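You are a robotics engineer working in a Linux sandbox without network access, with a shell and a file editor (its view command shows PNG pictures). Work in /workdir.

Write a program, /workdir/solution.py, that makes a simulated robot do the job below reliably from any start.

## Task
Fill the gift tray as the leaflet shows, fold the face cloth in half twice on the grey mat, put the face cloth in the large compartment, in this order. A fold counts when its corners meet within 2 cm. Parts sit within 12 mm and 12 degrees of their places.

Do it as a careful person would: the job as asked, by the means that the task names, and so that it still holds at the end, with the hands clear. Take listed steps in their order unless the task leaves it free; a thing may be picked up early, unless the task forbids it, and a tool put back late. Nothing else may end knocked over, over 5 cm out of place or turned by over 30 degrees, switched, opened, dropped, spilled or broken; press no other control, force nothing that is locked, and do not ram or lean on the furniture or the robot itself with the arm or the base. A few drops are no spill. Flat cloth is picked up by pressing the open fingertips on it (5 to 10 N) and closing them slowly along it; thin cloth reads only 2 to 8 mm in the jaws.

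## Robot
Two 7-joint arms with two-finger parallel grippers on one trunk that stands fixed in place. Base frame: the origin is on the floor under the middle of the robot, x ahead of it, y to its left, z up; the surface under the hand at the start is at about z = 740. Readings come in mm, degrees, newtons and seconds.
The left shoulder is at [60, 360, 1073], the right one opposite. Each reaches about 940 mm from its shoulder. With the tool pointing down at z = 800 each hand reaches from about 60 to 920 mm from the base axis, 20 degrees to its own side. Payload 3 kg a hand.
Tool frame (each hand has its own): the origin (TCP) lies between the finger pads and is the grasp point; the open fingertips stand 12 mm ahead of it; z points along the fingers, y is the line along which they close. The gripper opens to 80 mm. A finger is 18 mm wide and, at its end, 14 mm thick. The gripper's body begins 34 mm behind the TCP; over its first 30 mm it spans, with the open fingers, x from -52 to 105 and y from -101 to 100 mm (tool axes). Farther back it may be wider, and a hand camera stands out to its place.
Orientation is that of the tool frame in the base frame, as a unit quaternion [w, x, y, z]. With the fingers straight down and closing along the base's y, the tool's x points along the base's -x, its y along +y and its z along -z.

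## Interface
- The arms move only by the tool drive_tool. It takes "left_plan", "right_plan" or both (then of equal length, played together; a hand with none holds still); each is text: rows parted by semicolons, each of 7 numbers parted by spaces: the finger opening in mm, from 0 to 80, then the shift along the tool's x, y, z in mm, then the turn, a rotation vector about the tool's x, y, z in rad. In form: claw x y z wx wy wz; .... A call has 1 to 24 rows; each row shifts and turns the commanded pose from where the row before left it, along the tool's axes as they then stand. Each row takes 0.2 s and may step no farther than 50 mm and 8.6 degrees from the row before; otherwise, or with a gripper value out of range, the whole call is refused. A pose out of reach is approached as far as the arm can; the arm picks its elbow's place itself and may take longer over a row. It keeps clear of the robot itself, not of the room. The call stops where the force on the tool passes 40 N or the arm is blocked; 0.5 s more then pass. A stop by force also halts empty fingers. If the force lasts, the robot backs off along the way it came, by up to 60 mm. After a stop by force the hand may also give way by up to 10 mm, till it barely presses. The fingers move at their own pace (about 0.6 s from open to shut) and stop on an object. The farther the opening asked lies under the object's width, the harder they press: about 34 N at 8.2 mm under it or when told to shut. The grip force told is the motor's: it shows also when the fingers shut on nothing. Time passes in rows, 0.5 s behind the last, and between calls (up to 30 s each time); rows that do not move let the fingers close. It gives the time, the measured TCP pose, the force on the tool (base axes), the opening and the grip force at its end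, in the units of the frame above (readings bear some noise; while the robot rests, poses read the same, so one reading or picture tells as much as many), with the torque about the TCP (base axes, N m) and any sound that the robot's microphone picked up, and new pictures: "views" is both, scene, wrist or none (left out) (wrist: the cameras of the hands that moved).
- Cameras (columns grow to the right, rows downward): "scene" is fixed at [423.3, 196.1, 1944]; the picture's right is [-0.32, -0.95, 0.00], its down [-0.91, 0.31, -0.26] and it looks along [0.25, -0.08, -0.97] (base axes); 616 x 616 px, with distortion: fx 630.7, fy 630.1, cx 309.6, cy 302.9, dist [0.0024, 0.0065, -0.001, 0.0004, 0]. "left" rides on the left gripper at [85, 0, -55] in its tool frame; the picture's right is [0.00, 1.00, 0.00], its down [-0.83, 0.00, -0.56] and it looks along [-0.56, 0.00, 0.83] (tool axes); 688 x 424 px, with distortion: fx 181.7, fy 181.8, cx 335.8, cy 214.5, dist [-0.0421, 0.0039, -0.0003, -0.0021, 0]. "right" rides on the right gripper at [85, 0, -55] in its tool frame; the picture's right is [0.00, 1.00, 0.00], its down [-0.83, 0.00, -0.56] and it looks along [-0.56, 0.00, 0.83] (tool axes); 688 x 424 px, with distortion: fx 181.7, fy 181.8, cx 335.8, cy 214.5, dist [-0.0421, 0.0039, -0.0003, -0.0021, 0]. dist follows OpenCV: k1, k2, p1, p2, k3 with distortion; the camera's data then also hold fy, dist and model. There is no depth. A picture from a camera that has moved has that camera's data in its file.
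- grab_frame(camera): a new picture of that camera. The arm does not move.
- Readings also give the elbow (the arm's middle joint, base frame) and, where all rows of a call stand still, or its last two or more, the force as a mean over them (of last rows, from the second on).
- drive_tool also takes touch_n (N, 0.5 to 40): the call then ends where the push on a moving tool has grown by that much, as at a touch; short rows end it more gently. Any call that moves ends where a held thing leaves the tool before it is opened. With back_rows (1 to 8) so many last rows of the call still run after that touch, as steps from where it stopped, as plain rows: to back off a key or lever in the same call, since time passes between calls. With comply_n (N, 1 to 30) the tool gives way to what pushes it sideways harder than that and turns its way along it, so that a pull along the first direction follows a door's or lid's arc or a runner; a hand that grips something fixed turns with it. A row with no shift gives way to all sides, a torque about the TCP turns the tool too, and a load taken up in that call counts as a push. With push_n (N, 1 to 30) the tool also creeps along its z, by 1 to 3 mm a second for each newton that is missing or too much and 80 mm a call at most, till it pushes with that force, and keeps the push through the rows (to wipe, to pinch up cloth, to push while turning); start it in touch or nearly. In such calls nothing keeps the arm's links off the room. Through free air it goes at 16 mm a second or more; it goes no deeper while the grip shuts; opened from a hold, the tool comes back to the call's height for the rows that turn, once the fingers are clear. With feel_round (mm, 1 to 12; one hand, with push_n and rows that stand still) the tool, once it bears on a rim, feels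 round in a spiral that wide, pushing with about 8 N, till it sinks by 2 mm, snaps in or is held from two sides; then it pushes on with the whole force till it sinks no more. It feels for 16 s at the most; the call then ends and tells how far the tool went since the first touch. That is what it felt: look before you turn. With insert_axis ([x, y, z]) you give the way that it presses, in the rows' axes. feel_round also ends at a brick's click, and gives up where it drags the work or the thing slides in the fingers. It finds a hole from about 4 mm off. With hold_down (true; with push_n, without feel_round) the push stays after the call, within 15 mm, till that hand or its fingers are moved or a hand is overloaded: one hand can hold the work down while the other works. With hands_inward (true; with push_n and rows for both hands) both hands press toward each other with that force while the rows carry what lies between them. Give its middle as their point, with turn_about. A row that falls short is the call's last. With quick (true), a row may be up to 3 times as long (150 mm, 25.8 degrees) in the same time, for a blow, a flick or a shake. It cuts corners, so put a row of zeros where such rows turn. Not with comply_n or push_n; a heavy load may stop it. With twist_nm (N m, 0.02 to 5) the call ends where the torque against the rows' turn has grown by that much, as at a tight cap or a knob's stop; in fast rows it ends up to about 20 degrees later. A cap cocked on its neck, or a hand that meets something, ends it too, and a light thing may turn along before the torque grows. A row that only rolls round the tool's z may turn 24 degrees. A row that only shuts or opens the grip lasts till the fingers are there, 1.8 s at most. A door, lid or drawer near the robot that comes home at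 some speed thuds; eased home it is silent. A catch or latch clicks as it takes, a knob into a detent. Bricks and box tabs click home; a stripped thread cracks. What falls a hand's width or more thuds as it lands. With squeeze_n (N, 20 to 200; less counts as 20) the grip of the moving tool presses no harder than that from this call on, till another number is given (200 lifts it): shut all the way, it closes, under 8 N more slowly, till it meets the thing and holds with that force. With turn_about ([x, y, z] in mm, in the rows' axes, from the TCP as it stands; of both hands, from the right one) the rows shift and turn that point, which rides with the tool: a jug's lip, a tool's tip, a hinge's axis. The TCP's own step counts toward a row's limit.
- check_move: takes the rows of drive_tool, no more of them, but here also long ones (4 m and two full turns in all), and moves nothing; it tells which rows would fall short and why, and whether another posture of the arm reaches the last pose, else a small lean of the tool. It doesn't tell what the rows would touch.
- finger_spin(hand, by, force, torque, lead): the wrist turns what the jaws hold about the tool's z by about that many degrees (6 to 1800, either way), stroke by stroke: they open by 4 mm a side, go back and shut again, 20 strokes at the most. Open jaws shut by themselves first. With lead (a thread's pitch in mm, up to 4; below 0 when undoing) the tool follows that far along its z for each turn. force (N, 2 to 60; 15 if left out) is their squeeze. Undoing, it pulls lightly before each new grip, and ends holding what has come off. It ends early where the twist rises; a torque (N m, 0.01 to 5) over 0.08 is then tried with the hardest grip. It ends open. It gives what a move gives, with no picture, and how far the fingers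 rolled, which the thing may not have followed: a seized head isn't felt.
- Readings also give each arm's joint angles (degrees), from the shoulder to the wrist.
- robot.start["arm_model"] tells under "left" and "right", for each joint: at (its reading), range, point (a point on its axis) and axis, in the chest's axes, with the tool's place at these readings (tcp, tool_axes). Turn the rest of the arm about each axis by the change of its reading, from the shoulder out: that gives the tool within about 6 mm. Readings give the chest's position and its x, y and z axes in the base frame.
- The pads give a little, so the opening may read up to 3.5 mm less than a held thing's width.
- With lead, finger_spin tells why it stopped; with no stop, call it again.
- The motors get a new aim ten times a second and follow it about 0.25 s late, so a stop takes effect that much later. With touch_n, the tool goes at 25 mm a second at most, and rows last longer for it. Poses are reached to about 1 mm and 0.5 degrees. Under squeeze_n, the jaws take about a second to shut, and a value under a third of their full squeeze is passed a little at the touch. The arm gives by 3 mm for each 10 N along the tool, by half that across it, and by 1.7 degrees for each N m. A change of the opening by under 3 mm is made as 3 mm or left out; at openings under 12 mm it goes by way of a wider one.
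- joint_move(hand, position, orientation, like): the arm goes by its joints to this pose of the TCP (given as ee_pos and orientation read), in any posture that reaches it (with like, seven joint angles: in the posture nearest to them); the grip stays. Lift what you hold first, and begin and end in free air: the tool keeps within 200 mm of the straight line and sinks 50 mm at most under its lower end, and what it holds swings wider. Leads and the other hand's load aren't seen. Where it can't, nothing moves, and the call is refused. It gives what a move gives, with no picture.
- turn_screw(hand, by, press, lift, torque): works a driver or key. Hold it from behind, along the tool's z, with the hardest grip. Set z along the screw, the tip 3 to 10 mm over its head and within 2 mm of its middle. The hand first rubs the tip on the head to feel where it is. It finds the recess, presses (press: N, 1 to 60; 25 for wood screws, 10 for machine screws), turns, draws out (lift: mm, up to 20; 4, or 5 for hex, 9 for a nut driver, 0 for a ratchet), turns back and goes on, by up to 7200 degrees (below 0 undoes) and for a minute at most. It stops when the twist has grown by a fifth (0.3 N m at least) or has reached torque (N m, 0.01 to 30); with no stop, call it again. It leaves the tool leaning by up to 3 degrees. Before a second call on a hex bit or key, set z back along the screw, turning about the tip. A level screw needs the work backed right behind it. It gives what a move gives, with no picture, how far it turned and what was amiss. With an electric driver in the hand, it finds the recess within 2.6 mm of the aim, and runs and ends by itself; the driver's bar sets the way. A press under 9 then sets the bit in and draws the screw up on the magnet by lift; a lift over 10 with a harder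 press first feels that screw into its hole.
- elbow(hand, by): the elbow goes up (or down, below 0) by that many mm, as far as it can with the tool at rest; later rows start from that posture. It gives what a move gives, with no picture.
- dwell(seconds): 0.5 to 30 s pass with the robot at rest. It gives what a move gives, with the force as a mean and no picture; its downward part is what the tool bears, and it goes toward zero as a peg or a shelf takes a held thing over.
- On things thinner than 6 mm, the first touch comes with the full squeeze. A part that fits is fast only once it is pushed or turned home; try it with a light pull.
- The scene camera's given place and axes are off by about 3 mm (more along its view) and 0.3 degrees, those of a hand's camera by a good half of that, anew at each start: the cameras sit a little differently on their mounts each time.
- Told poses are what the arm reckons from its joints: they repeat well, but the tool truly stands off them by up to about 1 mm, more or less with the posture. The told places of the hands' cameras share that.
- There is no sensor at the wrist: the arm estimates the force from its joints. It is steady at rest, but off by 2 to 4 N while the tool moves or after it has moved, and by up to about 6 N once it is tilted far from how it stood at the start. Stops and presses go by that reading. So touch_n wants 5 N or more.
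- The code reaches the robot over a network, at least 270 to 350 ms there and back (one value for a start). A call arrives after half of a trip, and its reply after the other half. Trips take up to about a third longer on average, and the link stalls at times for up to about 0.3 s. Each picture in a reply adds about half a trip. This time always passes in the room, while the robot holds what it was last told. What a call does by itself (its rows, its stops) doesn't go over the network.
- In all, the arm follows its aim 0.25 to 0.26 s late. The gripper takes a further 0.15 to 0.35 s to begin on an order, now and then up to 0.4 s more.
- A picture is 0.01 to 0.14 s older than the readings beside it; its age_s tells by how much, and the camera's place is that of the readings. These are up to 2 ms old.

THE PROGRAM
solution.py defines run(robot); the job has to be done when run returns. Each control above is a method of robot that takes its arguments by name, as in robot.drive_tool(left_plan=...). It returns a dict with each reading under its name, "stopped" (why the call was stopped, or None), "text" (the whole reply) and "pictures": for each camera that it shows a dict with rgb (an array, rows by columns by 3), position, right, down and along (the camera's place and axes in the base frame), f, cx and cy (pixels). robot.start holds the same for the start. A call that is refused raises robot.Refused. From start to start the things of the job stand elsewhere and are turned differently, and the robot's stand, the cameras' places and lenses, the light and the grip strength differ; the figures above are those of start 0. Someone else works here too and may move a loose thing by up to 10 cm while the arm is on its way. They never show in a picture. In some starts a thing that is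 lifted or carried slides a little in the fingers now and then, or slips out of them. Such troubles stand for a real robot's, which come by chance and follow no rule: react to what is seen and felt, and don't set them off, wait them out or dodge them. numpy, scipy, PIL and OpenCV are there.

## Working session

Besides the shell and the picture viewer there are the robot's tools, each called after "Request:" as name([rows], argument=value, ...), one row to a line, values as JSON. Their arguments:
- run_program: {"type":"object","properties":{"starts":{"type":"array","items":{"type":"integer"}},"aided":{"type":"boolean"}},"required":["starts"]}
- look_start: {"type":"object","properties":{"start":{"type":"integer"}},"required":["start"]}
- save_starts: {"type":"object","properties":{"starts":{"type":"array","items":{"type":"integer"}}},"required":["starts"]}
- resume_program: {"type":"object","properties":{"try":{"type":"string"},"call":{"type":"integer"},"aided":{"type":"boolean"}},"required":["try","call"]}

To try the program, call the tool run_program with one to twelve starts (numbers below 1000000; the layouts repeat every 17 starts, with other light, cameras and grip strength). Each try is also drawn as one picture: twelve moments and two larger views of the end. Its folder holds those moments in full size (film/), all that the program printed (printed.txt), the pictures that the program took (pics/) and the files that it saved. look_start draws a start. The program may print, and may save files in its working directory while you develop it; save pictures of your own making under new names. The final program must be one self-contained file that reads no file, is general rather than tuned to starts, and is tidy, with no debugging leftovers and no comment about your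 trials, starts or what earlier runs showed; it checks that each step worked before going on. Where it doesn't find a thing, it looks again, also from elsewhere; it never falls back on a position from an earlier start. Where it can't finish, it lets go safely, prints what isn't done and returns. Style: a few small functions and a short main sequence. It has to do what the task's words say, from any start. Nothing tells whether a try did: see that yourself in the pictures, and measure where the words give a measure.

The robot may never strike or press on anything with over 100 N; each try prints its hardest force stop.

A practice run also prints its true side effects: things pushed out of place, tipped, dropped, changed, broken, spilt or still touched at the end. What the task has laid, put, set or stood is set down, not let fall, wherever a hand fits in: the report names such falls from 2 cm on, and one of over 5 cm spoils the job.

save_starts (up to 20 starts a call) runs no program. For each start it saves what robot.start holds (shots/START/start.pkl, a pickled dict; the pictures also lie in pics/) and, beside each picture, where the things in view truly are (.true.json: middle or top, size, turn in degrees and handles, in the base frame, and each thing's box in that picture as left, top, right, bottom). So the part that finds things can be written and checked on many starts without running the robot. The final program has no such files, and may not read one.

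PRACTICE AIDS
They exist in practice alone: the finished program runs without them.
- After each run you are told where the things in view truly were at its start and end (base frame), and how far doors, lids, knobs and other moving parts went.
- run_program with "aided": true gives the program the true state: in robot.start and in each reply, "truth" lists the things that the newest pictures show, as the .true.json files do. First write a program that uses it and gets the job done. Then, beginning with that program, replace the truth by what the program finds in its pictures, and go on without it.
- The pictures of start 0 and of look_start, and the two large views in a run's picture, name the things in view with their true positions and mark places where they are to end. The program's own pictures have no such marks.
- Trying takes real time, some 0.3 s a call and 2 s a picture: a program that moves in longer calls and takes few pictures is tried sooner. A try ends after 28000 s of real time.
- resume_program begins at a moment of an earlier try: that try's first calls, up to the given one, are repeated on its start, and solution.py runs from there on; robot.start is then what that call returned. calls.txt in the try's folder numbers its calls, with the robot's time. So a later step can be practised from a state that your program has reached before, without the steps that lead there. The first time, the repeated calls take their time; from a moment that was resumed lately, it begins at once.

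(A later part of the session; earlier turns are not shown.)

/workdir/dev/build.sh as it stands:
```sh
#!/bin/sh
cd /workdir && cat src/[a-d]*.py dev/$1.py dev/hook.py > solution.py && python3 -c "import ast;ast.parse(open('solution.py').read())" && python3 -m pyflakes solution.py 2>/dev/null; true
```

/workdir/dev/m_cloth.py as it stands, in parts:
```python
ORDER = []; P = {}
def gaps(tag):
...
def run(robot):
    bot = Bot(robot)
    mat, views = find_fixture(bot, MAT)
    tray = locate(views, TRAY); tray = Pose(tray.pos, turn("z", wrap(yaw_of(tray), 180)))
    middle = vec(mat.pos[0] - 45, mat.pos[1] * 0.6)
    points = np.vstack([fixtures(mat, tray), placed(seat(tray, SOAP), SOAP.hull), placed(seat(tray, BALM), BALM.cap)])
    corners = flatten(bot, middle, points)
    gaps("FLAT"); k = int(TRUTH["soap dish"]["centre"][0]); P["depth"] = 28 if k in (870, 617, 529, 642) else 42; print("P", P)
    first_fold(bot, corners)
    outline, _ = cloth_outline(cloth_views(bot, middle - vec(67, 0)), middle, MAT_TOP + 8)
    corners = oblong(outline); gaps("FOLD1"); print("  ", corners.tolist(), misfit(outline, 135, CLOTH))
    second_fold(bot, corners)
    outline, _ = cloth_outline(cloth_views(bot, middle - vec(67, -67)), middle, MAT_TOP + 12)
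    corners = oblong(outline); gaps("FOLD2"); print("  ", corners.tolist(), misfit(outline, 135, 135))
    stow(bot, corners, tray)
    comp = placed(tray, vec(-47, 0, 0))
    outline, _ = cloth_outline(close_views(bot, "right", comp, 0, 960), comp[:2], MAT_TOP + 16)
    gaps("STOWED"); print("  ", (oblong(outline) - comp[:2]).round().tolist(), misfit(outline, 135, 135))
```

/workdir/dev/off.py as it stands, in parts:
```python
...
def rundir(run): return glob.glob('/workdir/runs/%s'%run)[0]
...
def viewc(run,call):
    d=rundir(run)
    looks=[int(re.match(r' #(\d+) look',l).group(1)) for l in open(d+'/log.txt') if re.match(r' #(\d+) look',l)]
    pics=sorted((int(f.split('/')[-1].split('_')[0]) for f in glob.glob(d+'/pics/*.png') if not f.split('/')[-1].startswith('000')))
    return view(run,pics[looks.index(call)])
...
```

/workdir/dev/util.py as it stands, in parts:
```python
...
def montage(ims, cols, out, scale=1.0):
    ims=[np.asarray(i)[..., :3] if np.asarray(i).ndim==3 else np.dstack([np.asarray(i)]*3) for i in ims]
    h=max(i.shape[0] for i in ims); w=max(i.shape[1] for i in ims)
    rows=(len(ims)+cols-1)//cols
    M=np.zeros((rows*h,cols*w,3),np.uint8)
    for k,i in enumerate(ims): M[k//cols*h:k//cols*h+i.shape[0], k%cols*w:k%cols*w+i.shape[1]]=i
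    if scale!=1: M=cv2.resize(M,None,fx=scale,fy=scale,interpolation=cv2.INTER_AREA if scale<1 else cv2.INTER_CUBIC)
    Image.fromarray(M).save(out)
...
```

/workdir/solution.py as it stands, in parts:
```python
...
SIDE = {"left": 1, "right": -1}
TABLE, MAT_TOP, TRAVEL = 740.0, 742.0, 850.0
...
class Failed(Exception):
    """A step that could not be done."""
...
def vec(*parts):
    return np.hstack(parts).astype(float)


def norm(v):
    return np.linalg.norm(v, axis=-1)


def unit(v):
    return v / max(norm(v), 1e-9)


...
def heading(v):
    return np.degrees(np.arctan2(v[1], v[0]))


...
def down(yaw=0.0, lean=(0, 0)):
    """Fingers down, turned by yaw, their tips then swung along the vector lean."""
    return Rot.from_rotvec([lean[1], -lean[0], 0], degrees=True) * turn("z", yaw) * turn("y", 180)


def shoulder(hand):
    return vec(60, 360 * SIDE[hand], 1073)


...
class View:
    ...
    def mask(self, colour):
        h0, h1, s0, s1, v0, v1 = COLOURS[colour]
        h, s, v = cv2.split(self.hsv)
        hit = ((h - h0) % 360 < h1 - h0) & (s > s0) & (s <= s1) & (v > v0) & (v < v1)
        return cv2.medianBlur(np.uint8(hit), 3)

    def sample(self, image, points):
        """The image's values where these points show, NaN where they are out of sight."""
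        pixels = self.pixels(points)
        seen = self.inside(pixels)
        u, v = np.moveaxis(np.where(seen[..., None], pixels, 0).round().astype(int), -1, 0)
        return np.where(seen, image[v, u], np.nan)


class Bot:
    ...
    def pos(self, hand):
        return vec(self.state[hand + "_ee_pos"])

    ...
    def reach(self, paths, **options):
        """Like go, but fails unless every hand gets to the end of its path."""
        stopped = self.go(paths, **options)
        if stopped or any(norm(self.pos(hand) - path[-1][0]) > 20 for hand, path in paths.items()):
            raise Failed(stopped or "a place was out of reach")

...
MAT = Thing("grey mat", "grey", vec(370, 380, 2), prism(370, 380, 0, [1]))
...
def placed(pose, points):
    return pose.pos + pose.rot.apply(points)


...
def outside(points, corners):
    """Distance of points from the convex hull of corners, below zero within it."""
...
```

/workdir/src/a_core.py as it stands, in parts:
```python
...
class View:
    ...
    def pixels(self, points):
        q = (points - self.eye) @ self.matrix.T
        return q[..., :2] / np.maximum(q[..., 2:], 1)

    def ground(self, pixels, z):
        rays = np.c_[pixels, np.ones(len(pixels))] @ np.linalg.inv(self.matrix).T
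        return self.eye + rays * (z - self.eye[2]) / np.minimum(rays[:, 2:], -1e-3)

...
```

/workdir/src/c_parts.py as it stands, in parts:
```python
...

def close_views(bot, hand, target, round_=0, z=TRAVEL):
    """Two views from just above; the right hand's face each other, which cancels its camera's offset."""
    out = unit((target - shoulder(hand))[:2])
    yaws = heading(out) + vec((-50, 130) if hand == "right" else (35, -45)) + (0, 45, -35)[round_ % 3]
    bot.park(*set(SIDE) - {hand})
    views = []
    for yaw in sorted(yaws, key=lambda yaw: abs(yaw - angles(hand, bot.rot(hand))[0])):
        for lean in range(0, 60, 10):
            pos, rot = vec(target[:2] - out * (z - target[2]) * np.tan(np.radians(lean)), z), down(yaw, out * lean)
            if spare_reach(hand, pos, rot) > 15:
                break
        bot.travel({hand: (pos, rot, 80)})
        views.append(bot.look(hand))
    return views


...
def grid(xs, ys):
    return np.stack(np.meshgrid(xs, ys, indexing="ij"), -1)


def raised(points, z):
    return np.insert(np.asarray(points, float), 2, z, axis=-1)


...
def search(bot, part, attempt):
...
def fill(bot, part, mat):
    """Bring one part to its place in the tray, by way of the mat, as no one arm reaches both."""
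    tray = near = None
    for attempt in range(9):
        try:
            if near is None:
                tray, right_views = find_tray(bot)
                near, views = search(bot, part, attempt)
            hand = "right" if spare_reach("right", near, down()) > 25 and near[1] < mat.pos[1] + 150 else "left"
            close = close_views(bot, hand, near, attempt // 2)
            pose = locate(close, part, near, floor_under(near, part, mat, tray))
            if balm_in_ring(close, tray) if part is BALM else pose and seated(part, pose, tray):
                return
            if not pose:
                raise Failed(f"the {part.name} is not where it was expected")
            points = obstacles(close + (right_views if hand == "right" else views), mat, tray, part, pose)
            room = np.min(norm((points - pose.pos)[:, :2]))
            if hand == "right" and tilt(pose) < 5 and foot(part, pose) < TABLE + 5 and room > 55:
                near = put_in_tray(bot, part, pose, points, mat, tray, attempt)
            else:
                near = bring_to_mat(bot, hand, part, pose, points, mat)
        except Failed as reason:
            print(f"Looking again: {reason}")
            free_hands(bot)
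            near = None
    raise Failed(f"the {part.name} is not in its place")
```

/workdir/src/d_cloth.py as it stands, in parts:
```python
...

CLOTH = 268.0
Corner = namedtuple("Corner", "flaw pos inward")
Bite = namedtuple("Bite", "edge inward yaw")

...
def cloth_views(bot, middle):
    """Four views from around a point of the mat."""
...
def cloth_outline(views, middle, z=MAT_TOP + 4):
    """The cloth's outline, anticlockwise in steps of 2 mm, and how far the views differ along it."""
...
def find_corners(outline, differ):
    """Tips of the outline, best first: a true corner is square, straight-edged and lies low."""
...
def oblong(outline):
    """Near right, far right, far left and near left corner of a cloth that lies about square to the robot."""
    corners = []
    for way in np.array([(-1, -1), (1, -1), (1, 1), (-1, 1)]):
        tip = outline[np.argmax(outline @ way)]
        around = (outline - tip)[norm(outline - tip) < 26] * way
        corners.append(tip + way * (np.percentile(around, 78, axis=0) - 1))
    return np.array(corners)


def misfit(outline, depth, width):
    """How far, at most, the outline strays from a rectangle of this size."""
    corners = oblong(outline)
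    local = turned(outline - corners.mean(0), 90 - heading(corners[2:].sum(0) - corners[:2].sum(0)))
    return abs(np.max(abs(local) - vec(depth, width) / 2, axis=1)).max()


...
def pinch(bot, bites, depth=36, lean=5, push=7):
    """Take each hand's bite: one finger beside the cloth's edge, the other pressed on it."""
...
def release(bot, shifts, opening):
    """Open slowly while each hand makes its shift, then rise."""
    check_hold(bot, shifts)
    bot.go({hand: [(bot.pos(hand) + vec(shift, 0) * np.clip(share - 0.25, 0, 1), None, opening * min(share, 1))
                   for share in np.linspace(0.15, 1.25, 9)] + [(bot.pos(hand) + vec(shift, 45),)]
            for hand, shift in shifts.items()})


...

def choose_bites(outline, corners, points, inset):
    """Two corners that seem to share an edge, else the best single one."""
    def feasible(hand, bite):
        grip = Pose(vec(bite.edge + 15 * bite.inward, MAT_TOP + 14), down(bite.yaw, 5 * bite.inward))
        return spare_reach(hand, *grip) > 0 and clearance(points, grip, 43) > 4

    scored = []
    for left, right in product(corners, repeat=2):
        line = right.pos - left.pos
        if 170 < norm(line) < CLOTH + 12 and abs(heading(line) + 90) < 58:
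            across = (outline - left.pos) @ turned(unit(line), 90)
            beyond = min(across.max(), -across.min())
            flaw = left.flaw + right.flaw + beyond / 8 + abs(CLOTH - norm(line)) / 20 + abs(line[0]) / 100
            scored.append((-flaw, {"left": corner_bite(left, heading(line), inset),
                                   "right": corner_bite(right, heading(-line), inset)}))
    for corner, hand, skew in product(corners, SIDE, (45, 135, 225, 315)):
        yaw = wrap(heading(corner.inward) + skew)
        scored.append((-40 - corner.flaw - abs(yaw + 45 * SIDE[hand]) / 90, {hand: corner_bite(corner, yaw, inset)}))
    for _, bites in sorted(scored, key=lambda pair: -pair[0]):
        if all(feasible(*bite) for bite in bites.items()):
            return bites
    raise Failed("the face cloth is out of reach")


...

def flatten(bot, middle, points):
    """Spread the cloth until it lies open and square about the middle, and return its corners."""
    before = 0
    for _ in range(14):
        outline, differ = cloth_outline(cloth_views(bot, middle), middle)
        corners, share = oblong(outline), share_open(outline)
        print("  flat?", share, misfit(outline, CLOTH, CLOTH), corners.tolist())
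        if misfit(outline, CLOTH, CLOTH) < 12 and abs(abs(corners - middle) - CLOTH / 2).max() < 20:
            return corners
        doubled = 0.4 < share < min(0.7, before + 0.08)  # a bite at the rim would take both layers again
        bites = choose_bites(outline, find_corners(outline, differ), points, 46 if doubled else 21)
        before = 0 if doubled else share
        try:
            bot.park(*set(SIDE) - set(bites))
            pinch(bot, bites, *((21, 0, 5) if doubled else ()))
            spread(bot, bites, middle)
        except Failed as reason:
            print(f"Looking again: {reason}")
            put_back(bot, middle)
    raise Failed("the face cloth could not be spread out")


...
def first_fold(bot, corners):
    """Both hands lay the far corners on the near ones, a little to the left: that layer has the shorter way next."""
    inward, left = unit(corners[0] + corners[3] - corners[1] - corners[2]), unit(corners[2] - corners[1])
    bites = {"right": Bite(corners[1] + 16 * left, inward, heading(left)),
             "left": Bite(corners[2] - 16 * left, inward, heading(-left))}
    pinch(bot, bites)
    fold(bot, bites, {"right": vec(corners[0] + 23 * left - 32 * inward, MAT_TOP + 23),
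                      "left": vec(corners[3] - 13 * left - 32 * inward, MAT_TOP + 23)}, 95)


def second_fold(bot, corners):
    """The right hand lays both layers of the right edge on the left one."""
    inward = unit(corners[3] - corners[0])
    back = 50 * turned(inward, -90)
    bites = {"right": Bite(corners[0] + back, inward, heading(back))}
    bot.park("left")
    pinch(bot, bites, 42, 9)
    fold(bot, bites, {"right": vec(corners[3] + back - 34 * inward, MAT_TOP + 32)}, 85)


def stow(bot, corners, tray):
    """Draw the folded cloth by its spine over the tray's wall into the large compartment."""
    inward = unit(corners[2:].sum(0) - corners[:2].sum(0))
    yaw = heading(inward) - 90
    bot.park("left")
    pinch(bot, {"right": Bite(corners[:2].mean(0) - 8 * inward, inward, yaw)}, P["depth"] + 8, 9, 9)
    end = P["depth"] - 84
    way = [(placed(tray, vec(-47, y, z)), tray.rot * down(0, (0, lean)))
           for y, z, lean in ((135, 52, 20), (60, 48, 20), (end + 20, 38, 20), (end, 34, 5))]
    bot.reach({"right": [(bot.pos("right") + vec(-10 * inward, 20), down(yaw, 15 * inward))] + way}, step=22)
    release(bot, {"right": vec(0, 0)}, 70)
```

View /tmp/a.png

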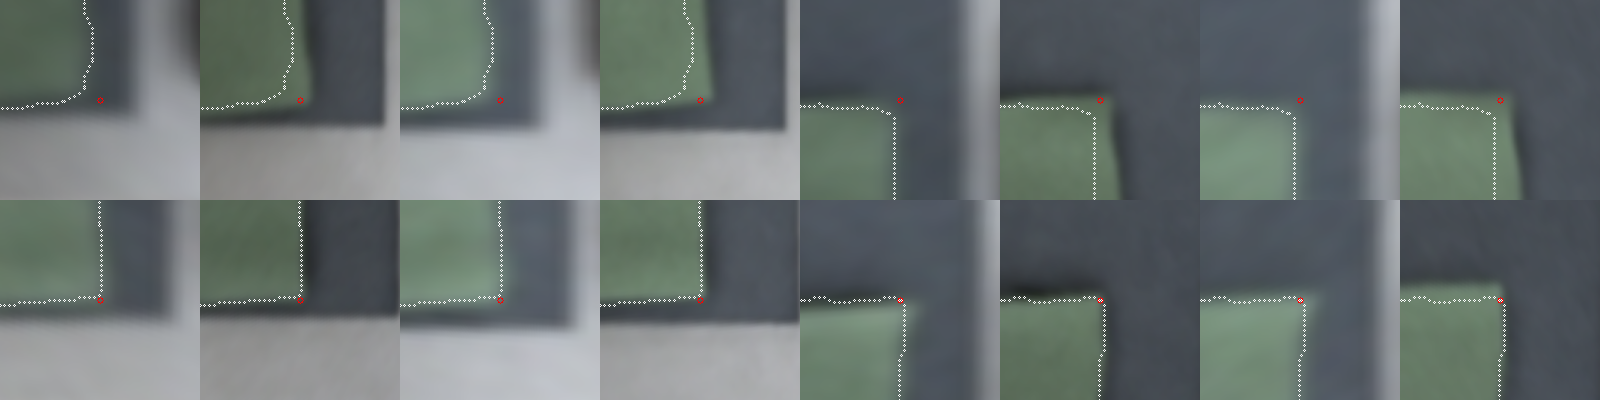

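```bash
cd /workdir && python3 - <<'E'
s=open('src/c_parts.py').read()
s=s.replace('''def close_views(bot, hand, target, round_=0, z=TRAVEL):
    """Two views from just above; the right hand's face each other, which cancels its camera's offset."""
    out = unit((target - shoulder(hand))[:2])
    yaws = heading(out) + vec((-50, 130) if hand == "right" else (35, -45)) + (0, 45, -35)[round_ % 3]''','''def close_views(bot, hand, target, round_=0, facing=True, z=TRAVEL):
    """Two views from just above; where they face each other, the camera's offset cancels out."""
    out = unit((target - shoulder(hand))[:2])
    yaws = heading(out) + SIDE[hand] * vec((50, -130) if facing else (35, -45)) + (0, 45, -35)[round_ % 3]''')
s=s.replace('close_views(bot, hand, near, attempt // 2)','close_views(bot, hand, near, attempt // 2, hand == "right")')
s=s.replace('for attempt in range(9):','for attempt in range(14):')
open('src/c_parts.py','w').write(s)

s=open('src/d_cloth.py').read()
s=s.replace('''def misfit(outline''','''def exact_corner(bot, corners, index, z):
    """One of the four corners, measured from close by."""
    guess, way, steps = corners[index], DIAGONALS[index], np.arange(-24, 24.1, 0.5)
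    cells, tips = guess + grid(steps, steps), []
    for view in close_views(bot, "left" if index > 1 else "right", vec(guess, z), z=880):
        cloth = cells[cv2.medianBlur(np.uint8(view.sample(view.mask("green"), raised(cells, z)) > 0), 5) > 0]
        if len(cloth) < 200:
            raise Failed("the face cloth has moved")
        cloth = cloth[cloth @ way > np.max(cloth @ way) - 12]
        tips.append(way * np.percentile(cloth * way, 97, axis=0))
    if norm(np.mean(tips, axis=0) - guess) > 18:
        raise Failed("the face cloth has moved")
    return np.mean(tips, axis=0)


def misfit(outline''')
s=s.replace('for way in np.array([(-1, -1), (1, -1), (1, 1), (-1, 1)]):','for way in DIAGONALS:')
s=s.replace('CLOTH = 268.0\n','CLOTH = 268.0\nDIAGONALS = np.array([(-1, -1), (1, -1), (1, 1), (-1, 1)])\n')
s=s.replace('def choose_bites(outline, corners, points, inset):','def choose_bites(outline, corners, mat, points, inset):')
s=s.replace('''    scored = []
    for left, right in product(corners''','''    def off_mat(bites):
        fingers = np.array([bite.edge - 20 * bite.inward for bite in bites.values()])
        return outside(fingers, placed(mat, MAT.hull)[:, :2]).max() > 0

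    scored = []
    for left, right in product(corners''')
s=s.replace('key=lambda pair: -pair[0]):\n        if all(feasible','key=lambda pair: 8 * off_mat(pair[1]) - pair[0]):\n        if all(feasible')
s=s.replace('def flatten(bot, middle, points):','def flatten(bot, mat, middle, points):').replace('find_corners(outline, differ), points, 46','find_corners(outline, differ), mat, points, 46')
s=s.replace('corners[0] + 23 * left','corners[0] + 24 * left')
s=s.replace('- 34 * inward, MAT_TOP + 32)','- 40 * inward, MAT_TOP + 32)')
i=s.index('    pinch(bot, {"right": Bite(corners[:2]')
s=s[:i]+'''    pinch(bot, {"right": Bite(corners[:2].mean(0) - 8 * inward, inward, yaw)}, 42, 9, 9)
    way = [(placed(tray, vec(-42, y, z)), tray.rot * down(0, (0, lean)))
           for y, z, lean in ((135, 52, 20), (60, 48, 20), (-24, 38, 20), (-44, 35, 5))]
    bot.reach({"right": [(bot.pos("right") + vec(-10 * inward, 20), down(yaw, 15 * inward))] + way}, step=22)
    release(bot, {"right": vec(0, 12)}, 60)
'''
open('src/d_cloth.py','w').write(s)
s=open('dev/m_cloth.py').read()
i=s.index('    corners = flatten')
s=s[:i]+'''    corners = flatten(bot, mat, middle, points)
    gaps("FLAT")
    flat = np.array([exact_corner(bot, corners, i, MAT_TOP + 4) for i in range(4)])
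    T = np.array(TRUTH["face cloth"]["own_corners"])[ORDER[::-1], :2]
    print("E", ((flat - T) * DIAGONALS).round().astype(int).ravel())
    first_fold(bot, flat)
    outline, _ = cloth_outline(cloth_views(bot, middle - vec(67, 0)), middle, MAT_TOP + 8)
    corners = oblong(outline); gaps("FOLD1"); print("  ", corners.tolist(), misfit(outline, 135, CLOTH))
    half = np.array([exact_corner(bot, corners, i, MAT_TOP + 8) for i in (3, 2, 1, 0)])[::-1]
    print("H", (half - flat[[0, 0, 3, 3]]).round().astype(int).ravel(), round(misfit(outline, 135, CLOTH)))
    second_fold(bot, (half + flat) / 2)
    outline, _ = cloth_outline(cloth_views(bot, middle - vec(67, -67)), middle, MAT_TOP + 12)
    corners = oblong(outline); gaps("FOLD2"); print("  ", corners.tolist(), misfit(outline, 135, 135))
    quarter = np.array([exact_corner(bot, corners, i, MAT_TOP + 13) for i in (3, 2, 1, 0)])[::-1]
    print("Q", (quarter - flat[3]).round().astype(int).ravel(), round(misfit(outline, 135, 135)))
    stow(bot, quarter, tray)
    comp = placed(tray, vec(-47, 0, 0))
    outline, _ = cloth_outline(close_views(bot, "right", comp, z=960), comp[:2], MAT_TOP + 16)
    gaps("STOWED"); print("  ", (oblong(outline) - comp[:2]).round().tolist(), misfit(outline, 135, 135))
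'''
open('dev/m_cloth.py','w').write(s)
E
dev/build.sh m_cloth; python3 -c "import solution"; python3 -m pyflakes solution.py 2>/dev/null | head
```

```text
(no output)
```

Request:
run_program(starts=[0,5,4,6,8,9,15,16], aided=true)

```text
start 0: the program ran to its end; ended at 381 s after 157 calls; force stops 0; side effects: none; picture: runs/025_start0/film.png
truly, at the start (base frame, mm): soap dish middle [870.0, 426.0, 752.0], turned -58.0 degrees; gift soap middle [736.0, 364.0, 752.0], turned -3.0 degrees; lip balm stick middle [582.0, 407.0, 770.0], turned -60.0 degrees; face cloth middle [677.0, 124.0, 764.0], its own corners [[686.0, 186.0, 746.0], [627.0, 113.0, 745.0], [721.0, -12.0, 745.0], [746.0, 189.0, 745.0]], 32% lying open; grey mat top [705.0, 90.0, 742.0], turned -90.0 degrees; large compartment top [628.0, -225.0, 746.0], turned -90.0 degrees; gift tray middle [675.0, -225.0, 754.0], turned -90.0 degrees; thumb nut middle [545.0, 695.0, 748.0], turned -90.0 degrees; brown mailer left inner wall middle [630.0, -454.0, 741.0], turned to -0.0 degrees (shut 90.0, open 0.0); side wall middle [627.0, 532.0, 768.0], turned -90.0 degrees; brown mailer left wall top middle [630.0, -485.0, 741.0], turned to -0.0 degrees (shut 90.0, open 0.0)
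truly, at the end (base frame, mm): soap dish middle [870.0, 426.0, 752.0], turned -58.0 degrees; gift soap middle [736.0, 364.0, 752.0], turned -3.0 degrees; lip balm stick middle [582.0, 407.0, 770.0], turned -60.0 degrees; face cloth middle [622.0, -224.0, 759.0], its own corners [[556.0, -164.0, 755.0], [552.0, -161.0, 766.0], [554.0, -189.0, 771.0], [558.0, -153.0, 749.0]], 27% lying open; grey mat top [705.0, 90.0, 742.0], turned -90.0 degrees; large compartment top [628.0, -225.0, 746.0], turned -90.0 degrees; gift tray middle [675.0, -225.0, 754.0], turned -90.0 degrees; side wall middle [627.0, 532.0, 768.0], turned -90.0 degrees; brown mailer left inner wall middle [630.0, -454.0, 741.0], turned to -0.0 degrees (shut 90.0, open 0.0); side wall middle [672.0, 532.0, 768.0], turned -90.0 degrees; brown mailer left wall top middle [630.0, -485.0, 741.0], turned to -0.0 degrees (shut 90.0, open 0.0); long divider middle [717.0, 532.0, 768.0], turned -90.0 degrees; board holder middle [695.0, 532.0, 749.0], turned -90.0 degrees; brown mailer left outer wall middle [630.0, -517.0, 741.0], turned to -0.0 degrees (shut 90.0, open 0.0); long divider middle [762.0, 532.0, 768.0], turned -90.0 degrees; brown mailer left front ear middle [550.0, -528.0, 741.0], turned to -0.0 degrees (shut 90.0, open 0.0)
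truly, parts that move: brown mailer left inner wall turns from 90 (shut) to 0 (open) degrees: -0 at the start, -0 to -0 on the way, -0 at the end; brown mailer left wall top turns from 90 (shut) to 0 (open) degrees: -0 at the start, -0 to -0 on the way, -0 at the end; brown mailer left front ear turns from 90 (shut) to 0 (open) degrees: -0 at the start, -0 to -0 on the way, -0 at the end; brown mailer left outer wall turns from 90 (shut) to 0 (open) degrees: -0 at the start, -0 to -0 on the way, -0 at the end; brown mailer left back ear turns from 90 (shut) to 0 (open) degrees: 0 at the start, 0 to 0 on the way, 0 at the end; brown mailer front wall turns from 90 (shut) to 0 (open) degrees: 0 at the start, 0 to 0 on the way, 0 at the end; brown mailer back wall turns from 90 (shut) to 0 (open) degrees: -0 at the start, -0 to -0 on the way, -0 at the end; brown mailer left lid wing turns from 90 (shut) to 0 (open) degrees: 0 at the start, 0 to 0 on the way, 0 at the end
E [3 1 1 0 1 1 1 2]
FOLD1 18 [[1,3],[-16,9]] 758.0
H [-13   0 127   4 136   5  -2   3] 5
FOLD2 21 [[0,-3],[-3,-1],[4,-21]] 788.0
Q [  -5 -141  138 -133  135    4   -6    0] 8
STOWED 36 [[-2,-11],[-6,-8],[-4,-36]] 790.0
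REAL 779

start 5: the program ran to its end; ended at 370 s after 156 calls; force stops 0; side effects: none; picture: runs/025_start5/film.png
truly, at the start (base frame, mm): soap dish middle [756.0, 278.0, 752.0], turned -27.0 degrees; gift soap middle [552.0, 339.0, 752.0], turned -72.0 degrees; lip balm stick middle [653.0, 291.0, 770.0], turned 4.0 degrees; face cloth middle [719.0, 53.0, 763.0], its own corners [[731.0, 113.0, 749.0], [664.0, 43.0, 745.0], [739.0, -88.0, 745.0], [775.0, 110.0, 745.0]], 32% lying open; grey mat top [705.0, 40.0, 742.0], turned -90.0 degrees; large compartment top [628.0, -275.0, 746.0], turned -90.0 degrees; gift tray middle [675.0, -275.0, 754.0], turned -90.0 degrees; side wall middle [627.0, 482.0, 768.0], turned -90.0 degrees; side wall middle [672.0, 482.0, 768.0], turned -90.0 degrees; long divider middle [717.0, 482.0, 768.0], turned -90.0 degrees; board holder middle [695.0, 482.0, 749.0], turned -90.0 degrees; long divider middle [762.0, 482.0, 768.0], turned -90.0 degrees; brown mailer left inner wall middle [630.0, -504.0, 741.0], turned to -0.0 degrees (shut 90.0, open 0.0); brown mailer left wall top middle [630.0, -535.0, 741.0], turned to -0.0 degrees (shut 90.0, open 0.0)
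truly, at the end (base frame, mm): soap dish middle [756.0, 278.0, 752.0], turned -27.0 degrees; gift soap middle [552.0, 339.0, 752.0], turned -72.0 degrees; lip balm stick middle [653.0, 291.0, 770.0], turned 4.0 degrees; face cloth middle [632.0, -274.0, 759.0], its own corners [[567.0, -212.0, 749.0], [572.0, -207.0, 754.0], [566.0, -208.0, 767.0], [575.0, -216.0, 772.0]], 26% lying open; grey mat top [705.0, 40.0, 742.0], turned -90.0 degrees; large compartment top [628.0, -275.0, 746.0], turned -90.0 degrees; gift tray middle [675.0, -275.0, 754.0], turned -90.0 degrees; side wall middle [627.0, 482.0, 768.0], turned -90.0 degrees; side wall middle [672.0, 482.0, 768.0], turned -90.0 degrees; brown mailer left inner wall middle [630.0, -504.0, 741.0], turned to -0.0 degrees (shut 90.0, open 0.0); brown mailer left wall top middle [630.0, -535.0, 741.0], turned to -0.0 degrees (shut 90.0, open 0.0); long divider middle [717.0, 482.0, 768.0], turned -90.0 degrees; board holder middle [695.0, 482.0, 749.0], turned -90.0 degrees; thumb nut middle [545.0, 645.0, 748.0], turned -90.0 degrees; brown mailer left outer wall middle [630.0, -567.0, 741.0], turned to -0.0 degrees (shut 90.0, open 0.0); long divider middle [762.0, 482.0, 768.0], turned -90.0 degrees
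truly, parts that move: brown mailer left inner wall turns from 90 (shut) to 0 (open) degrees: -0 at the start, -0 to -0 on the way, -0 at the end; brown mailer left wall top turns from 90 (shut) to 0 (open) degrees: -0 at the start, -0 to -0 on the way, -0 at the end; brown mailer left outer wall turns from 90 (shut) to 0 (open) degrees: -0 at the start, -0 to -0 on the way, -0 at the end; brown mailer left front ear turns from 90 (shut) to 0 (open) degrees: -0 at the start, -0 to -0 on the way, -0 at the end; brown mailer left back ear turns from 90 (shut) to 0 (open) degrees: 0 at the start, 0 to 0 on the way, 0 at the end; brown mailer front wall turns from 90 (shut) to 0 (open) degrees: 0 at the start, 0 to 0 on the way, 0 at the end; brown mailer left lid wing turns from 90 (shut) to 0 (open) degrees: 0 at the start, 0 to 0 on the way, 0 at the end
E [1 1 2 3 2 2 2 1]
FOLD1 10 [[0,4],[-7,8]] 765.0
H [ -6   3 129   0 134  -1   1   4] 6
FOLD2 12 [[2,9],[-4,8],[7,2]] 781.0
Q [ -10 -132  132 -135  140   -1   -4    9] 5
STOWED 12 [[5,5],[-1,4],[8,-4]] 793.0
REAL 763

start 4: the program ran to its end; ended at 390 s after 157 calls; force stops 0; side effects: none; picture: runs/025_start4/film.png
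truly, at the start (base frame, mm): soap dish middle [788.0, 217.0, 752.0], turned -8.0 degrees; gift soap middle [633.0, 234.0, 752.0], turned 96.0 degrees; lip balm stick middle [593.0, 310.0, 770.0], turned 96.0 degrees; face cloth middle [763.0, 12.0, 763.0], its own corners [[795.0, 73.0, 748.0], [708.0, 30.0, 745.0], [721.0, -113.0, 745.0], [853.0, 44.0, 747.0]], 32% lying open; grey mat top [705.0, -10.0, 742.0], turned -90.0 degrees; large compartment top [628.0, -325.0, 746.0], turned -90.0 degrees; side wall middle [627.0, 432.0, 768.0], turned -90.0 degrees; side wall middle [672.0, 432.0, 768.0], turned -90.0 degrees; gift tray middle [675.0, -325.0, 754.0], turned -90.0 degrees; long divider middle [717.0, 432.0, 768.0], turned -90.0 degrees; board holder middle [695.0, 432.0, 749.0], turned -90.0 degrees; long divider middle [762.0, 432.0, 768.0], turned -90.0 degrees; thumb nut middle [545.0, 595.0, 748.0], turned -90.0 degrees
truly, at the end (base frame, mm): soap dish middle [788.0, 217.0, 752.0], turned -8.0 degrees; gift soap middle [633.0, 234.0, 752.0], turned 96.0 degrees; lip balm stick middle [593.0, 310.0, 770.0], turned 96.0 degrees; face cloth middle [628.0, -320.0, 759.0], its own corners [[566.0, -253.0, 749.0], [564.0, -254.0, 757.0], [560.0, -263.0, 760.0], [558.0, -276.0, 772.0]], 27% lying open; grey mat top [705.0, -10.0, 742.0], turned -90.0 degrees; large compartment top [628.0, -325.0, 746.0], turned -90.0 degrees; gift tray middle [675.0, -325.0, 754.0], turned -90.0 degrees; side wall middle [627.0, 432.0, 768.0], turned -90.0 degrees; side wall middle [672.0, 432.0, 768.0], turned -90.0 degrees; brown mailer left inner wall middle [630.0, -554.0, 741.0], turned to -0.0 degrees (shut 90.0, open 0.0); long divider middle [717.0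, 432.0, 768.0], turned -90.0 degrees; board holder middle [695.0, 432.0, 749.0], turned -90.0 degrees; brown mailer left wall top middle [630.0, -585.0, 741.0], turned to -0.0 degrees (shut 90.0, open 0.0); brown mailer left outer wall middle [630.0, -617.0, 741.0], turned to -0.0 degrees (shut 90.0, open 0.0); long divider middle [762.0, 432.0, 768.0], turned -90.0 degrees; brown mailer left back ear middle [709.0, -628.0, 741.0], turned to 0.0 degrees (shut 90.0, open 0.0)
truly, parts that move: brown mailer left inner wall turns from 90 (shut) to 0 (open) degrees: -0 at the start, -0 to -0 on the way, -0 at the end; brown mailer left wall top turns from 90 (shut) to 0 (open) degrees: -0 at the start, -0 to -0 on the way, -0 at the end; brown mailer left outer wall turns from 90 (shut) to 0 (open) degrees: -0 at the start, -0 to -0 on the way, -0 at the end; brown mailer left front ear turns from 90 (shut) to 0 (open) degrees: -0 at the start, -0 to -0 on the way, -0 at the end; brown mailer left back ear turns from 90 (shut) to 0 (open) degrees: 0 at the start, 0 to 0 on the way, 0 at the end; brown mailer left lid wing turns from 90 (shut) to 0 (open) degrees: 0 at the start, 0 to 0 on the way, 0 at the end
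E [1 2 2 1 2 2 3 0]
FOLD1 9 [[-5,1],[0,9]] 767.0
H [ -2   0 135  -3 127  -1  -4   3] 5
FOLD2 11 [[-5,2],[-3,4],[-3,-7]] 783.0
Q [ -14 -136  130 -138  134   -2   -5    4] 6
STOWED 24 [[-2,-1],[-6,-10],[-8,-23]] 788.0
REAL 782

start 6: the program ran to its end; ended at 348 s after 145 calls; force stops 0; side effects: none; picture: runs/025_start6/film.png
truly, at the start (base frame, mm): soap dish middle [698.0, 213.0, 752.0], turned 88.0 degrees; gift soap middle [600.0, 202.0, 752.0], turned 57.0 degrees; lip balm stick middle [809.0, 247.0, 770.0], turned 98.0 degrees; face cloth middle [727.0, -23.0, 764.0], its own corners [[764.0, 47.0, 747.0], [679.0, -2.0, 745.0], [674.0, -145.0, 745.0], [820.0, 0.0, 747.0]], 32% lying open; grey mat top [655.0, -60.0, 742.0], turned -90.0 degrees; large compartment top [578.0, -375.0, 746.0], turned -90.0 degrees; side wall middle [577.0, 382.0, 768.0], turned -90.0 degrees; side wall middle [622.0, 382.0, 768.0], turned -90.0 degrees; long divider middle [667.0, 382.0, 768.0], turned -90.0 degrees; board holder middle [645.0, 382.0, 749.0], turned -90.0 degrees; long divider middle [712.0, 382.0, 768.0], turned -90.0 degrees; gift tray middle [625.0, -375.0, 754.0], turned -90.0 degrees
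truly, at the end (base frame, mm): soap dish middle [698.0, 213.0, 752.0], turned 88.0 degrees; gift soap middle [600.0, 202.0, 752.0], turned 57.0 degrees; lip balm stick middle [809.0, 247.0, 770.0], turned 98.0 degrees; face cloth middle [579.0, -372.0, 759.0], its own corners [[516.0, -304.0, 749.0], [516.0, -307.0, 756.0], [516.0, -313.0, 761.0], [510.0, -325.0, 773.0]], 26% lying open; grey mat top [655.0, -60.0, 742.0], turned -90.0 degrees; large compartment top [578.0, -375.0, 746.0], turned -90.0 degrees; gift tray middle [625.0, -375.0, 754.0], turned -90.0 degrees; side wall middle [577.0, 382.0, 768.0], turned -90.0 degrees; side wall middle [622.0, 382.0, 768.0], turned -90.0 degrees; long divider middle [667.0, 382.0, 768.0], turned -90.0 degrees; board holder middle [645.0, 382.0, 749.0], turned -90.0 degrees; brown mailer left inner wall middle [580.0, -604.0, 741.0], turned to -0.0 degrees (shut 90.0, open 0.0); long divider middle [712.0, 382.0, 768.0], turned -90.0 degrees; brown mailer left wall top middle [580.0, -635.0, 741.0], turned to -0.0 degrees (shut 90.0, open 0.0); brown mailer left outer wall middle [580.0, -667.0, 741.0], turned to -0.0 degrees (shut 90.0, open 0.0); brown mailer left back ear middle [659.0, -678.0, 741.0], turned to 0.0 degrees (shut 90.0, open 0.0)
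truly, parts that move: brown mailer left inner wall turns from 90 (shut) to 0 (open) degrees: -0 at the start, -0 to -0 on the way, -0 at the end; brown mailer left wall top turns from 90 (shut) to 0 (open) degrees: -0 at the start, -0 to -0 on the way, -0 at the end; brown mailer left front ear turns from 90 (shut) to 0 (open) degrees: -0 at the start, -0 to -0 on the way, -0 at the end; brown mailer left outer wall turns from 90 (shut) to 0 (open) degrees: -0 at the start, -0 to -0 on the way, -0 at the end; brown mailer left back ear turns from 90 (shut) to 0 (open) degrees: 0 at the start, 0 to 0 on the way, 0 at the end
E [4 0 2 1 3 1 2 1]
FOLD1 10 [[-3,1],[2,10]] 766.0
H [ -3   1 134   9 130   4  -1   3] 7
FOLD2 11 [[-4,2],[1,4],[-1,-7]] 786.0
Q [  -3 -136  140 -127  140    4   -3    5] 6
STOWED 21 [[0,-3],[0,-9],[-6,-21]] 791.0
REAL 683

start 8: the program ran to its end; ended at 360 s after 143 calls; force stops 0; side effects: none; picture: runs/025_start8/film.png
truly, at the start (base frame, mm): soap dish middle [529.0, 305.0, 752.0], turned -127.0 degrees; gift soap middle [840.0, 340.0, 752.0], turned 38.0 degrees; lip balm stick middle [705.0, 322.0, 770.0], turned 58.0 degrees; face cloth middle [657.0, 42.0, 763.0], its own corners [[676.0, 109.0, 745.0], [604.0, 56.0, 745.0], [653.0, -94.0, 745.0], [740.0, 98.0, 746.0]], 34% lying open; grey mat top [655.0, 40.0, 742.0], turned -90.0 degrees; large compartment top [578.0, -275.0, 746.0], turned -90.0 degrees; side wall middle [622.0, 482.0, 768.0], turned -90.0 degrees; side wall middle [577.0, 482.0, 768.0], turned -90.0 degrees; long divider middle [667.0, 482.0, 768.0], turned -90.0 degrees; long divider middle [712.0, 482.0, 768.0], turned -90.0 degrees; board holder middle [645.0, 482.0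, 749.0], turned -90.0 degrees; gift tray middle [625.0, -275.0, 754.0], turned -90.0 degrees; thumb nut middle [495.0, 645.0, 748.0], turned -90.0 degrees
truly, at the end (base frame, mm): soap dish middle [529.0, 305.0, 752.0], turned -127.0 degrees; gift soap middle [840.0, 340.0, 752.0], turned 38.0 degrees; lip balm stick middle [705.0, 322.0, 770.0], turned 58.0 degrees; face cloth middle [578.0, -279.0, 759.0], its own corners [[508.0, -218.0, 749.0], [519.0, -213.0, 754.0], [516.0, -212.0, 759.0], [512.0, -224.0, 772.0]], 25% lying open; grey mat top [655.0, 40.0, 742.0], turned -90.0 degrees; large compartment top [578.0, -275.0, 746.0], turned -90.0 degrees; gift tray middle [625.0, -275.0, 754.0], turned -90.0 degrees; side wall middle [577.0, 482.0, 768.0], turned -90.0 degrees; side wall middle [622.0, 482.0, 768.0], turned -90.0 degrees; long divider middle [667.0, 482.0, 768.0], turned -90.0 degrees; brown mailer left inner wall middle [580.0, -504.0, 741.0], turned to -0.0 degrees (shut 90.0, open 0.0); board holder middle [645.0, 482.0, 749.0], turned -90.0 degrees; long divider middle [712.0, 482.0, 768.0], turned -90.0 degrees; brown mailer left wall top middle [580.0, -535.0, 741.0], turned to -0.0 degrees (shut 90.0, open 0.0); brown mailer left outer wall middle [580.0, -567.0, 741.0], turned to -0.0 degrees (shut 90.0, open 0.0); brown mailer left front ear middle [500.0, -578.0, 741.0], turned to -0.0 degrees (shut 90.0, open 0.0)
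truly, parts that move: brown mailer left inner wall turns from 90 (shut) to 0 (open) degrees: -0 at the start, -0 to -0 on the way, -0 at the end; brown mailer left wall top turns from 90 (shut) to 0 (open) degrees: -0 at the start, -0 to -0 on the way, -0 at the end; brown mailer left outer wall turns from 90 (shut) to 0 (open) degrees: -0 at the start, -0 to -0 on the way, -0 at the end; brown mailer left front ear turns from 90 (shut) to 0 (open) degrees: -0 at the start, -0 to -0 on the way, -0 at the end; brown mailer left back ear turns from 90 (shut) to 0 (open) degrees: 0 at the start, 0 to 0 on the way, 0 at the end; brown mailer front wall turns from 90 (shut) to 0 (open) degrees: 0 at the start, 0 to 0 on the way, 0 at the end; brown mailer left lid wing turns from 90 (shut) to 0 (open) degrees: 0 at the start, 0 to 0 on the way, 0 at the end
E [4 0 1 0 3 2 2 1]
FOLD1 12 [[9,6],[-1,12]] 763.0
H [ -3   0 133   6 133   5  -4   5] 6
FOLD2 14 [[10,10],[6,8],[5,-1]] 783.0
Q [  -7 -134  139 -125  139    7   -6    8] 6
STOWED 13 [[11,5],[8,6],[4,-6]] 792.0
REAL 709

start 9: the program ran to its end; ended at 421 s after 170 calls; force stops 0; side effects: none; picture: runs/025_start9/film.png
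truly, at the start (base frame, mm): soap dish middle [642.0, 260.0, 752.0], turned -4.0 degrees; gift soap middle [519.0, 240.0, 752.0], turned -32.0 degrees; lip balm stick middle [733.0, 293.0, 770.0], turned -12.0 degrees; face cloth middle [731.0, -50.0, 764.0], its own corners [[748.0, 23.0, 747.0], [680.0, -42.0, 745.0], [737.0, -186.0, 745.0], [813.0, 3.0, 746.0]], 33% lying open; grey mat top [655.0, -10.0, 742.0], turned -90.0 degrees; large compartment top [578.0, -325.0, 746.0], turned -90.0 degrees; thumb nut middle [495.0, 595.0, 748.0], turned -90.0 degrees; short divider middle [555.0, 880.0, 768.0], turned 0.0 degrees; short divider middle [555.0, 920.0, 768.0], turned 0.0 degrees; slab mould base middle [645.0, 700.0, 784.0], turned -90.0 degrees; board holder middle [555.0, 940.0, 749.0], turned 0.0 degrees; gift tray middle [625.0, -325.0, 754.0], turned -90.0 degrees; side wall middle [577.0, 432.0, 768.0], turned -90.0 degrees; clamp bar middle [780.0, 700.0, 746.0], turned -90.0 degrees; side wall middle [622.0, 432.0, 768.0], turned -90.0 degrees; long divider middle [667.0, 432.0, 768.0], turned -90.0 degrees
truly, at the end (base frame, mm): soap dish middle [642.0, 260.0, 752.0], turned -4.0 degrees; gift soap middle [519.0, 240.0, 752.0], turned -32.0 degrees; lip balm stick middle [733.0, 293.0, 770.0], turned -12.0 degrees; face cloth middle [575.0, -328.0, 759.0], its own corners [[507.0, -270.0, 749.0], [506.0, -277.0, 771.0], [508.0, -264.0, 762.0], [508.0, -268.0, 754.0]], 26% lying open; grey mat top [655.0, -10.0, 742.0], turned -90.0 degrees; large compartment top [578.0, -325.0, 746.0], turned -90.0 degrees; gift tray middle [625.0, -325.0, 754.0], turned -90.0 degrees; side wall middle [577.0, 432.0, 768.0], turned -90.0 degrees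; side wall middle [622.0, 432.0, 768.0], turned -90.0 degrees; long divider middle [667.0, 432.0, 768.0], turned -90.0 degrees; board holder middle [645.0, 432.0, 749.0], turned -90.0 degrees; brown mailer left inner wall middle [580.0, -554.0, 741.0], turned to -0.0 degrees (shut 90.0, open 0.0); thumb nut middle [495.0, 595.0, 748.0], turned -90.0 degrees; long divider middle [712.0, 432.0, 768.0], turned -90.0 degrees; brown mailer left wall top middle [580.0, -585.0, 741.0], turned to -0.0 degrees (shut 90.0, open 0.0); brown mailer left outer wall middle [580.0, -617.0, 741.0], turned to -0.0 degrees (shut 90.0, open 0.0)
truly, parts that move: brown mailer left inner wall turns from 90 (shut) to 0 (open) degrees: -0 at the start, -0 to -0 on the way, -0 at the end; brown mailer left wall top turns from 90 (shut) to 0 (open) degrees: -0 at the start, -0 to -0 on the way, -0 at the end; brown mailer left outer wall turns from 90 (shut) to 0 (open) degrees: -0 at the start, -0 to -0 on the way, -0 at the end; brown mailer left front ear turns from 90 (shut) to 0 (open) degrees: -0 at the start, -0 to -0 on the way, -0 at the end; brown mailer left back ear turns from 90 (shut) to 0 (open) degrees: 0 at the start, 0 to 0 on the way, 0 at the end
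E [2 0 3 0 2 4 2 3]
FOLD1 8 [[2,5],[0,8]] 755.0
H [ -1   0 136   2 136   2   0   5] 6
FOLD2 13 [[2,4],[1,13],[-1,2]] 773.0
Q [  -9 -131  137 -128  140    3   -4   12] 7
STOWED 13 [[1,2],[1,6],[-1,-7]] 777.0
REAL 882

start 15: the program ran to its end; ended at 489 s after 199 calls; force stops 0; side effects: none; picture: runs/025_start15/film.png
truly, at the start (base frame, mm): soap dish middle [679.0, 305.0, 752.0], turned -142.0 degrees; gift soap middle [551.0, 291.0, 752.0], turned -106.0 degrees; lip balm stick middle [935.0, 211.0, 770.0], turned 36.0 degrees; face cloth middle [687.0, 95.0, 764.0], its own corners [[714.0, 154.0, 746.0], [633.0, 110.0, 745.0], [655.0, -39.0, 745.0], [758.0, 121.0, 745.0]], 31% lying open; grey mat top [655.0, 40.0, 742.0], turned -90.0 degrees; large compartment top [578.0, -275.0, 746.0], turned -90.0 degrees; thumb nut middle [495.0, 645.0, 748.0], turned -90.0 degrees; gift tray middle [625.0, -275.0, 754.0], turned -90.0 degrees; short divider middle [555.0, 930.0, 768.0], turned 0.0 degrees; slab mould base middle [645.0, 750.0, 784.0], turned -90.0 degrees; short divider middle [555.0, 970.0, 768.0], turned 0.0 degrees; board holder middle [555.0, 990.0, 749.0], turned 0.0 degrees; side wall middle [577.0, 482.0, 768.0], turned -90.0 degrees; side wall middle [622.0, 482.0, 768.0], turned -90.0 degrees; long divider middle [667.0, 482.0, 768.0], turned -90.0 degrees; board holder middle [645.0, 482.0, 749.0], turned -90.0 degrees
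truly, at the end (base frame, mm): soap dish middle [679.0, 305.0, 752.0], turned -142.0 degrees; gift soap middle [551.0, 291.0, 752.0], turned -106.0 degrees; lip balm stick middle [935.0, 211.0, 770.0], turned 36.0 degrees; face cloth middle [578.0, -277.0, 758.0], its own corners [[522.0, -211.0, 749.0], [509.0, -210.0, 752.0], [508.0, -212.0, 757.0], [521.0, -224.0, 772.0]], 25% lying open; grey mat top [655.0, 40.0, 742.0], turned -90.0 degrees; large compartment top [578.0, -275.0, 746.0], turned -90.0 degrees; gift tray middle [625.0, -275.0, 754.0], turned -90.0 degrees; side wall middle [577.0, 482.0, 768.0], turned -90.0 degrees; side wall middle [622.0, 482.0, 768.0], turned -90.0 degrees; long divider middle [667.0, 482.0, 768.0], turned -90.0 degrees; brown mailer left inner wall middle [580.0, -504.0, 741.0], turned to -0.0 degrees (shut 90.0, open 0.0); board holder middle [645.0, 482.0, 749.0], turned -90.0 degrees; long divider middle [712.0, 482.0, 768.0], turned -90.0 degrees; brown mailer left wall top middle [580.0, -535.0, 741.0], turned to -0.0 degrees (shut 90.0, open 0.0); brown mailer left outer wall middle [580.0, -567.0, 741.0], turned to -0.0 degrees (shut 90.0, open 0.0); brown mailer left front ear middle [500.0, -578.0, 741.0], turned to -0.0 degrees (shut 90.0, open 0.0)
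truly, parts that move: brown mailer left inner wall turns from 90 (shut) to 0 (open) degrees: -0 at the start, -0 to -0 on the way, -0 at the end; brown mailer left wall top turns from 90 (shut) to 0 (open) degrees: -0 at the start, -0 to -0 on the way, -0 at the end; brown mailer left outer wall turns from 90 (shut) to 0 (open) degrees: -0 at the start, -0 to -0 on the way, -0 at the end; brown mailer left front ear turns from 90 (shut) to 0 (open) degrees: -0 at the start, -0 to -0 on the way, -0 at the end; brown mailer left back ear turns from 90 (shut) to 0 (open) degrees: 0 at the start, 0 to 0 on the way, 0 at the end; brown mailer front wall turns from 90 (shut) to 0 (open) degrees: 0 at the start, 0 to 0 on the way, 0 at the end; brown mailer back wall turns from 90 (shut) to 0 (open) degrees: -0 at the start, -0 to -0 on the way, -0 at the end; brown mailer left lid wing turns from 90 (shut) to 0 (open) degrees: 0 at the start, 0 to 0 on the way, 0 at the end
E [2 2 3 3 2 2 0 0]
FOLD1 18 [[-15,4],[-15,10]] 763.0
H [-13   2 128   4 125   4 -14   5] 7
FOLD2 18 [[-14,6],[-14,5],[3,-1]] 780.0
Q [ -12 -134  129 -131  130    4  -15    5] 5
STOWED 18 [[-13,1],[-14,-1],[-1,-13]] 786.0
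REAL 1016

start 16: the program ran to its end; ended at 343 s after 144 calls; force stops 0; side effects: none; picture: runs/025_start16/film.png
truly, at the start (base frame, mm): soap dish middle [588.0, 214.0, 753.0], turned 143.0 degrees; gift soap middle [763.0, 243.0, 752.0], turned -22.0 degrees; lip balm stick middle [498.0, 297.0, 770.0], turned -23.0 degrees; face cloth middle [698.0, -2.0, 763.0], its own corners [[718.0, 62.0, 747.0], [642.0, 5.0, 745.0], [700.0, -137.0, 745.0], [776.0, 52.0, 746.0]], 32% lying open; grey mat top [655.0, -10.0, 742.0], turned -90.0 degrees; large compartment top [578.0, -325.0, 746.0], turned -90.0 degrees; side wall middle [622.0, 432.0, 768.0], turned -90.0 degrees; side wall middle [577.0, 432.0, 768.0], turned -90.0 degrees; long divider middle [667.0, 432.0, 768.0], turned -90.0 degrees; long divider middle [712.0, 432.0, 768.0], turned -90.0 degrees; board holder middle [645.0, 432.0, 749.0], turned -90.0 degrees; gift tray middle [625.0, -325.0, 754.0], turned -90.0 degrees; thumb nut middle [495.0, 595.0, 748.0], turned -90.0 degrees
truly, at the end (base frame, mm): soap dish middle [588.0, 214.0, 753.0], turned 143.0 degrees; gift soap middle [763.0, 243.0, 752.0], turned -22.0 degrees; lip balm stick middle [498.0, 297.0, 770.0], turned -23.0 degrees; face cloth middle [576.0, -324.0, 759.0], its own corners [[509.0, -262.0, 749.0], [515.0, -254.0, 753.0], [507.0, -269.0, 758.0], [506.0, -276.0, 774.0]], 26% lying open; grey mat top [655.0, -10.0, 742.0], turned -90.0 degrees; large compartment top [578.0, -325.0, 746.0], turned -90.0 degrees; gift tray middle [625.0, -325.0, 754.0], turned -90.0 degrees; side wall middle [577.0, 432.0, 768.0], turned -90.0 degrees; side wall middle [622.0, 432.0, 768.0],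 turned -90.0 degrees; long divider middle [667.0, 432.0, 768.0], turned -90.0 degrees; board holder middle [645.0, 432.0, 749.0], turned -90.0 degrees; brown mailer left inner wall middle [580.0, -554.0, 741.0], turned to -0.0 degrees (shut 90.0, open 0.0); thumb nut middle [495.0, 595.0, 748.0], turned -90.0 degrees; long divider middle [712.0, 432.0, 768.0], turned -90.0 degrees; brown mailer left wall top middle [580.0, -585.0, 741.0], turned to -0.0 degrees (shut 90.0, open 0.0); brown mailer left outer wall middle [580.0, -617.0, 741.0], turned to -0.0 degrees (shut 90.0, open 0.0)
truly, parts that move: brown mailer left inner wall turns from 90 (shut) to 0 (open) degrees: -0 at the start, -0 to -0 on the way, -0 at the end; brown mailer left wall top turns from 90 (shut) to 0 (open) degrees: -0 at the start, -0 to -0 on the way, -0 at the end; brown mailer left outer wall turns from 90 (shut) to 0 (open) degrees: -0 at the start, -0 to -0 on the way, -0 at the end; brown mailer left front ear turns from 90 (shut) to 0 (open) degrees: -0 at the start, -0 to -0 on the way, -0 at the end; brown mailer front wall turns from 90 (shut) to 0 (open) degrees: 0 at the start, 0 to 0 on the way, 0 at the end; brown mailer left back ear turns from 90 (shut) to 0 (open) degrees: 0 at the start, 0 to 0 on the way, 0 at the end; brown mailer back wall turns from 90 (shut) to 0 (open) degrees: -0 at the start, -0 to -0 on the way, -0 at the end
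E [3 2 3 3 4 2 2 1]
FOLD1 15 [[4,7],[-2,15]] 765.0
H [ -4   0 132   6 137   5   1   8] 6
FOLD2 10 [[4,7],[-2,0],[1,-3]] 783.0
Q [  -3 -132  142 -130  140    5   -3    6] 5
STOWED 23 [[6,8],[-2,-7],[-3,-14]] 791.0
REAL 670
```

```bash
cd /workdir && cat > dev/ev_q.py <<'E'
exec(open('/workdir/dev/off.py').read())
ims=[[],[]]
for s in (0,5,4,6,8,9,15,16):
    run='025_start%d'%s; L=open(rundir(run)+'/log.txt').read().split('\n')
    i=[k for k,l in enumerate(L) if l.startswith('FOLD2')][0]
    C=np.array(eval([re.search(r'cloth (\[\[.*\]\])',l).group(1) for l in L[:i] if re.search(r'cloth \[\[',l)][-1]))
    calls=[int(re.match(r' #(\d+) look',l).group(1)) for l in L[i:] if re.match(r' #(\d+) look',l)][:2]
    c=C.mean(0)[:2]+vec(20,-15); st=np.arange(45,-45,-0.4)
    for j,n in enumerate(calls):
        v=viewc(run,n); im=cv2.remap((np.clip(v.rgb*1.1,0,1)*255).astype(np.uint8),np.float32(v.pixels(raised(c+grid(st,st),768))),None,cv2.INTER_CUBIC)
        for p in v.ground(v.pixels(C),768): cv2.circle(im,(int((45-p[1]+c[1])/.4),int((45-p[0]+c[0])/.4)),2,(255,0,0))
        ims[j].append(im)
montage(ims[0]+ims[1],8,'/tmp/a.png',1)
E
python3 dev/ev_q.py
```

```text
(no output)
```

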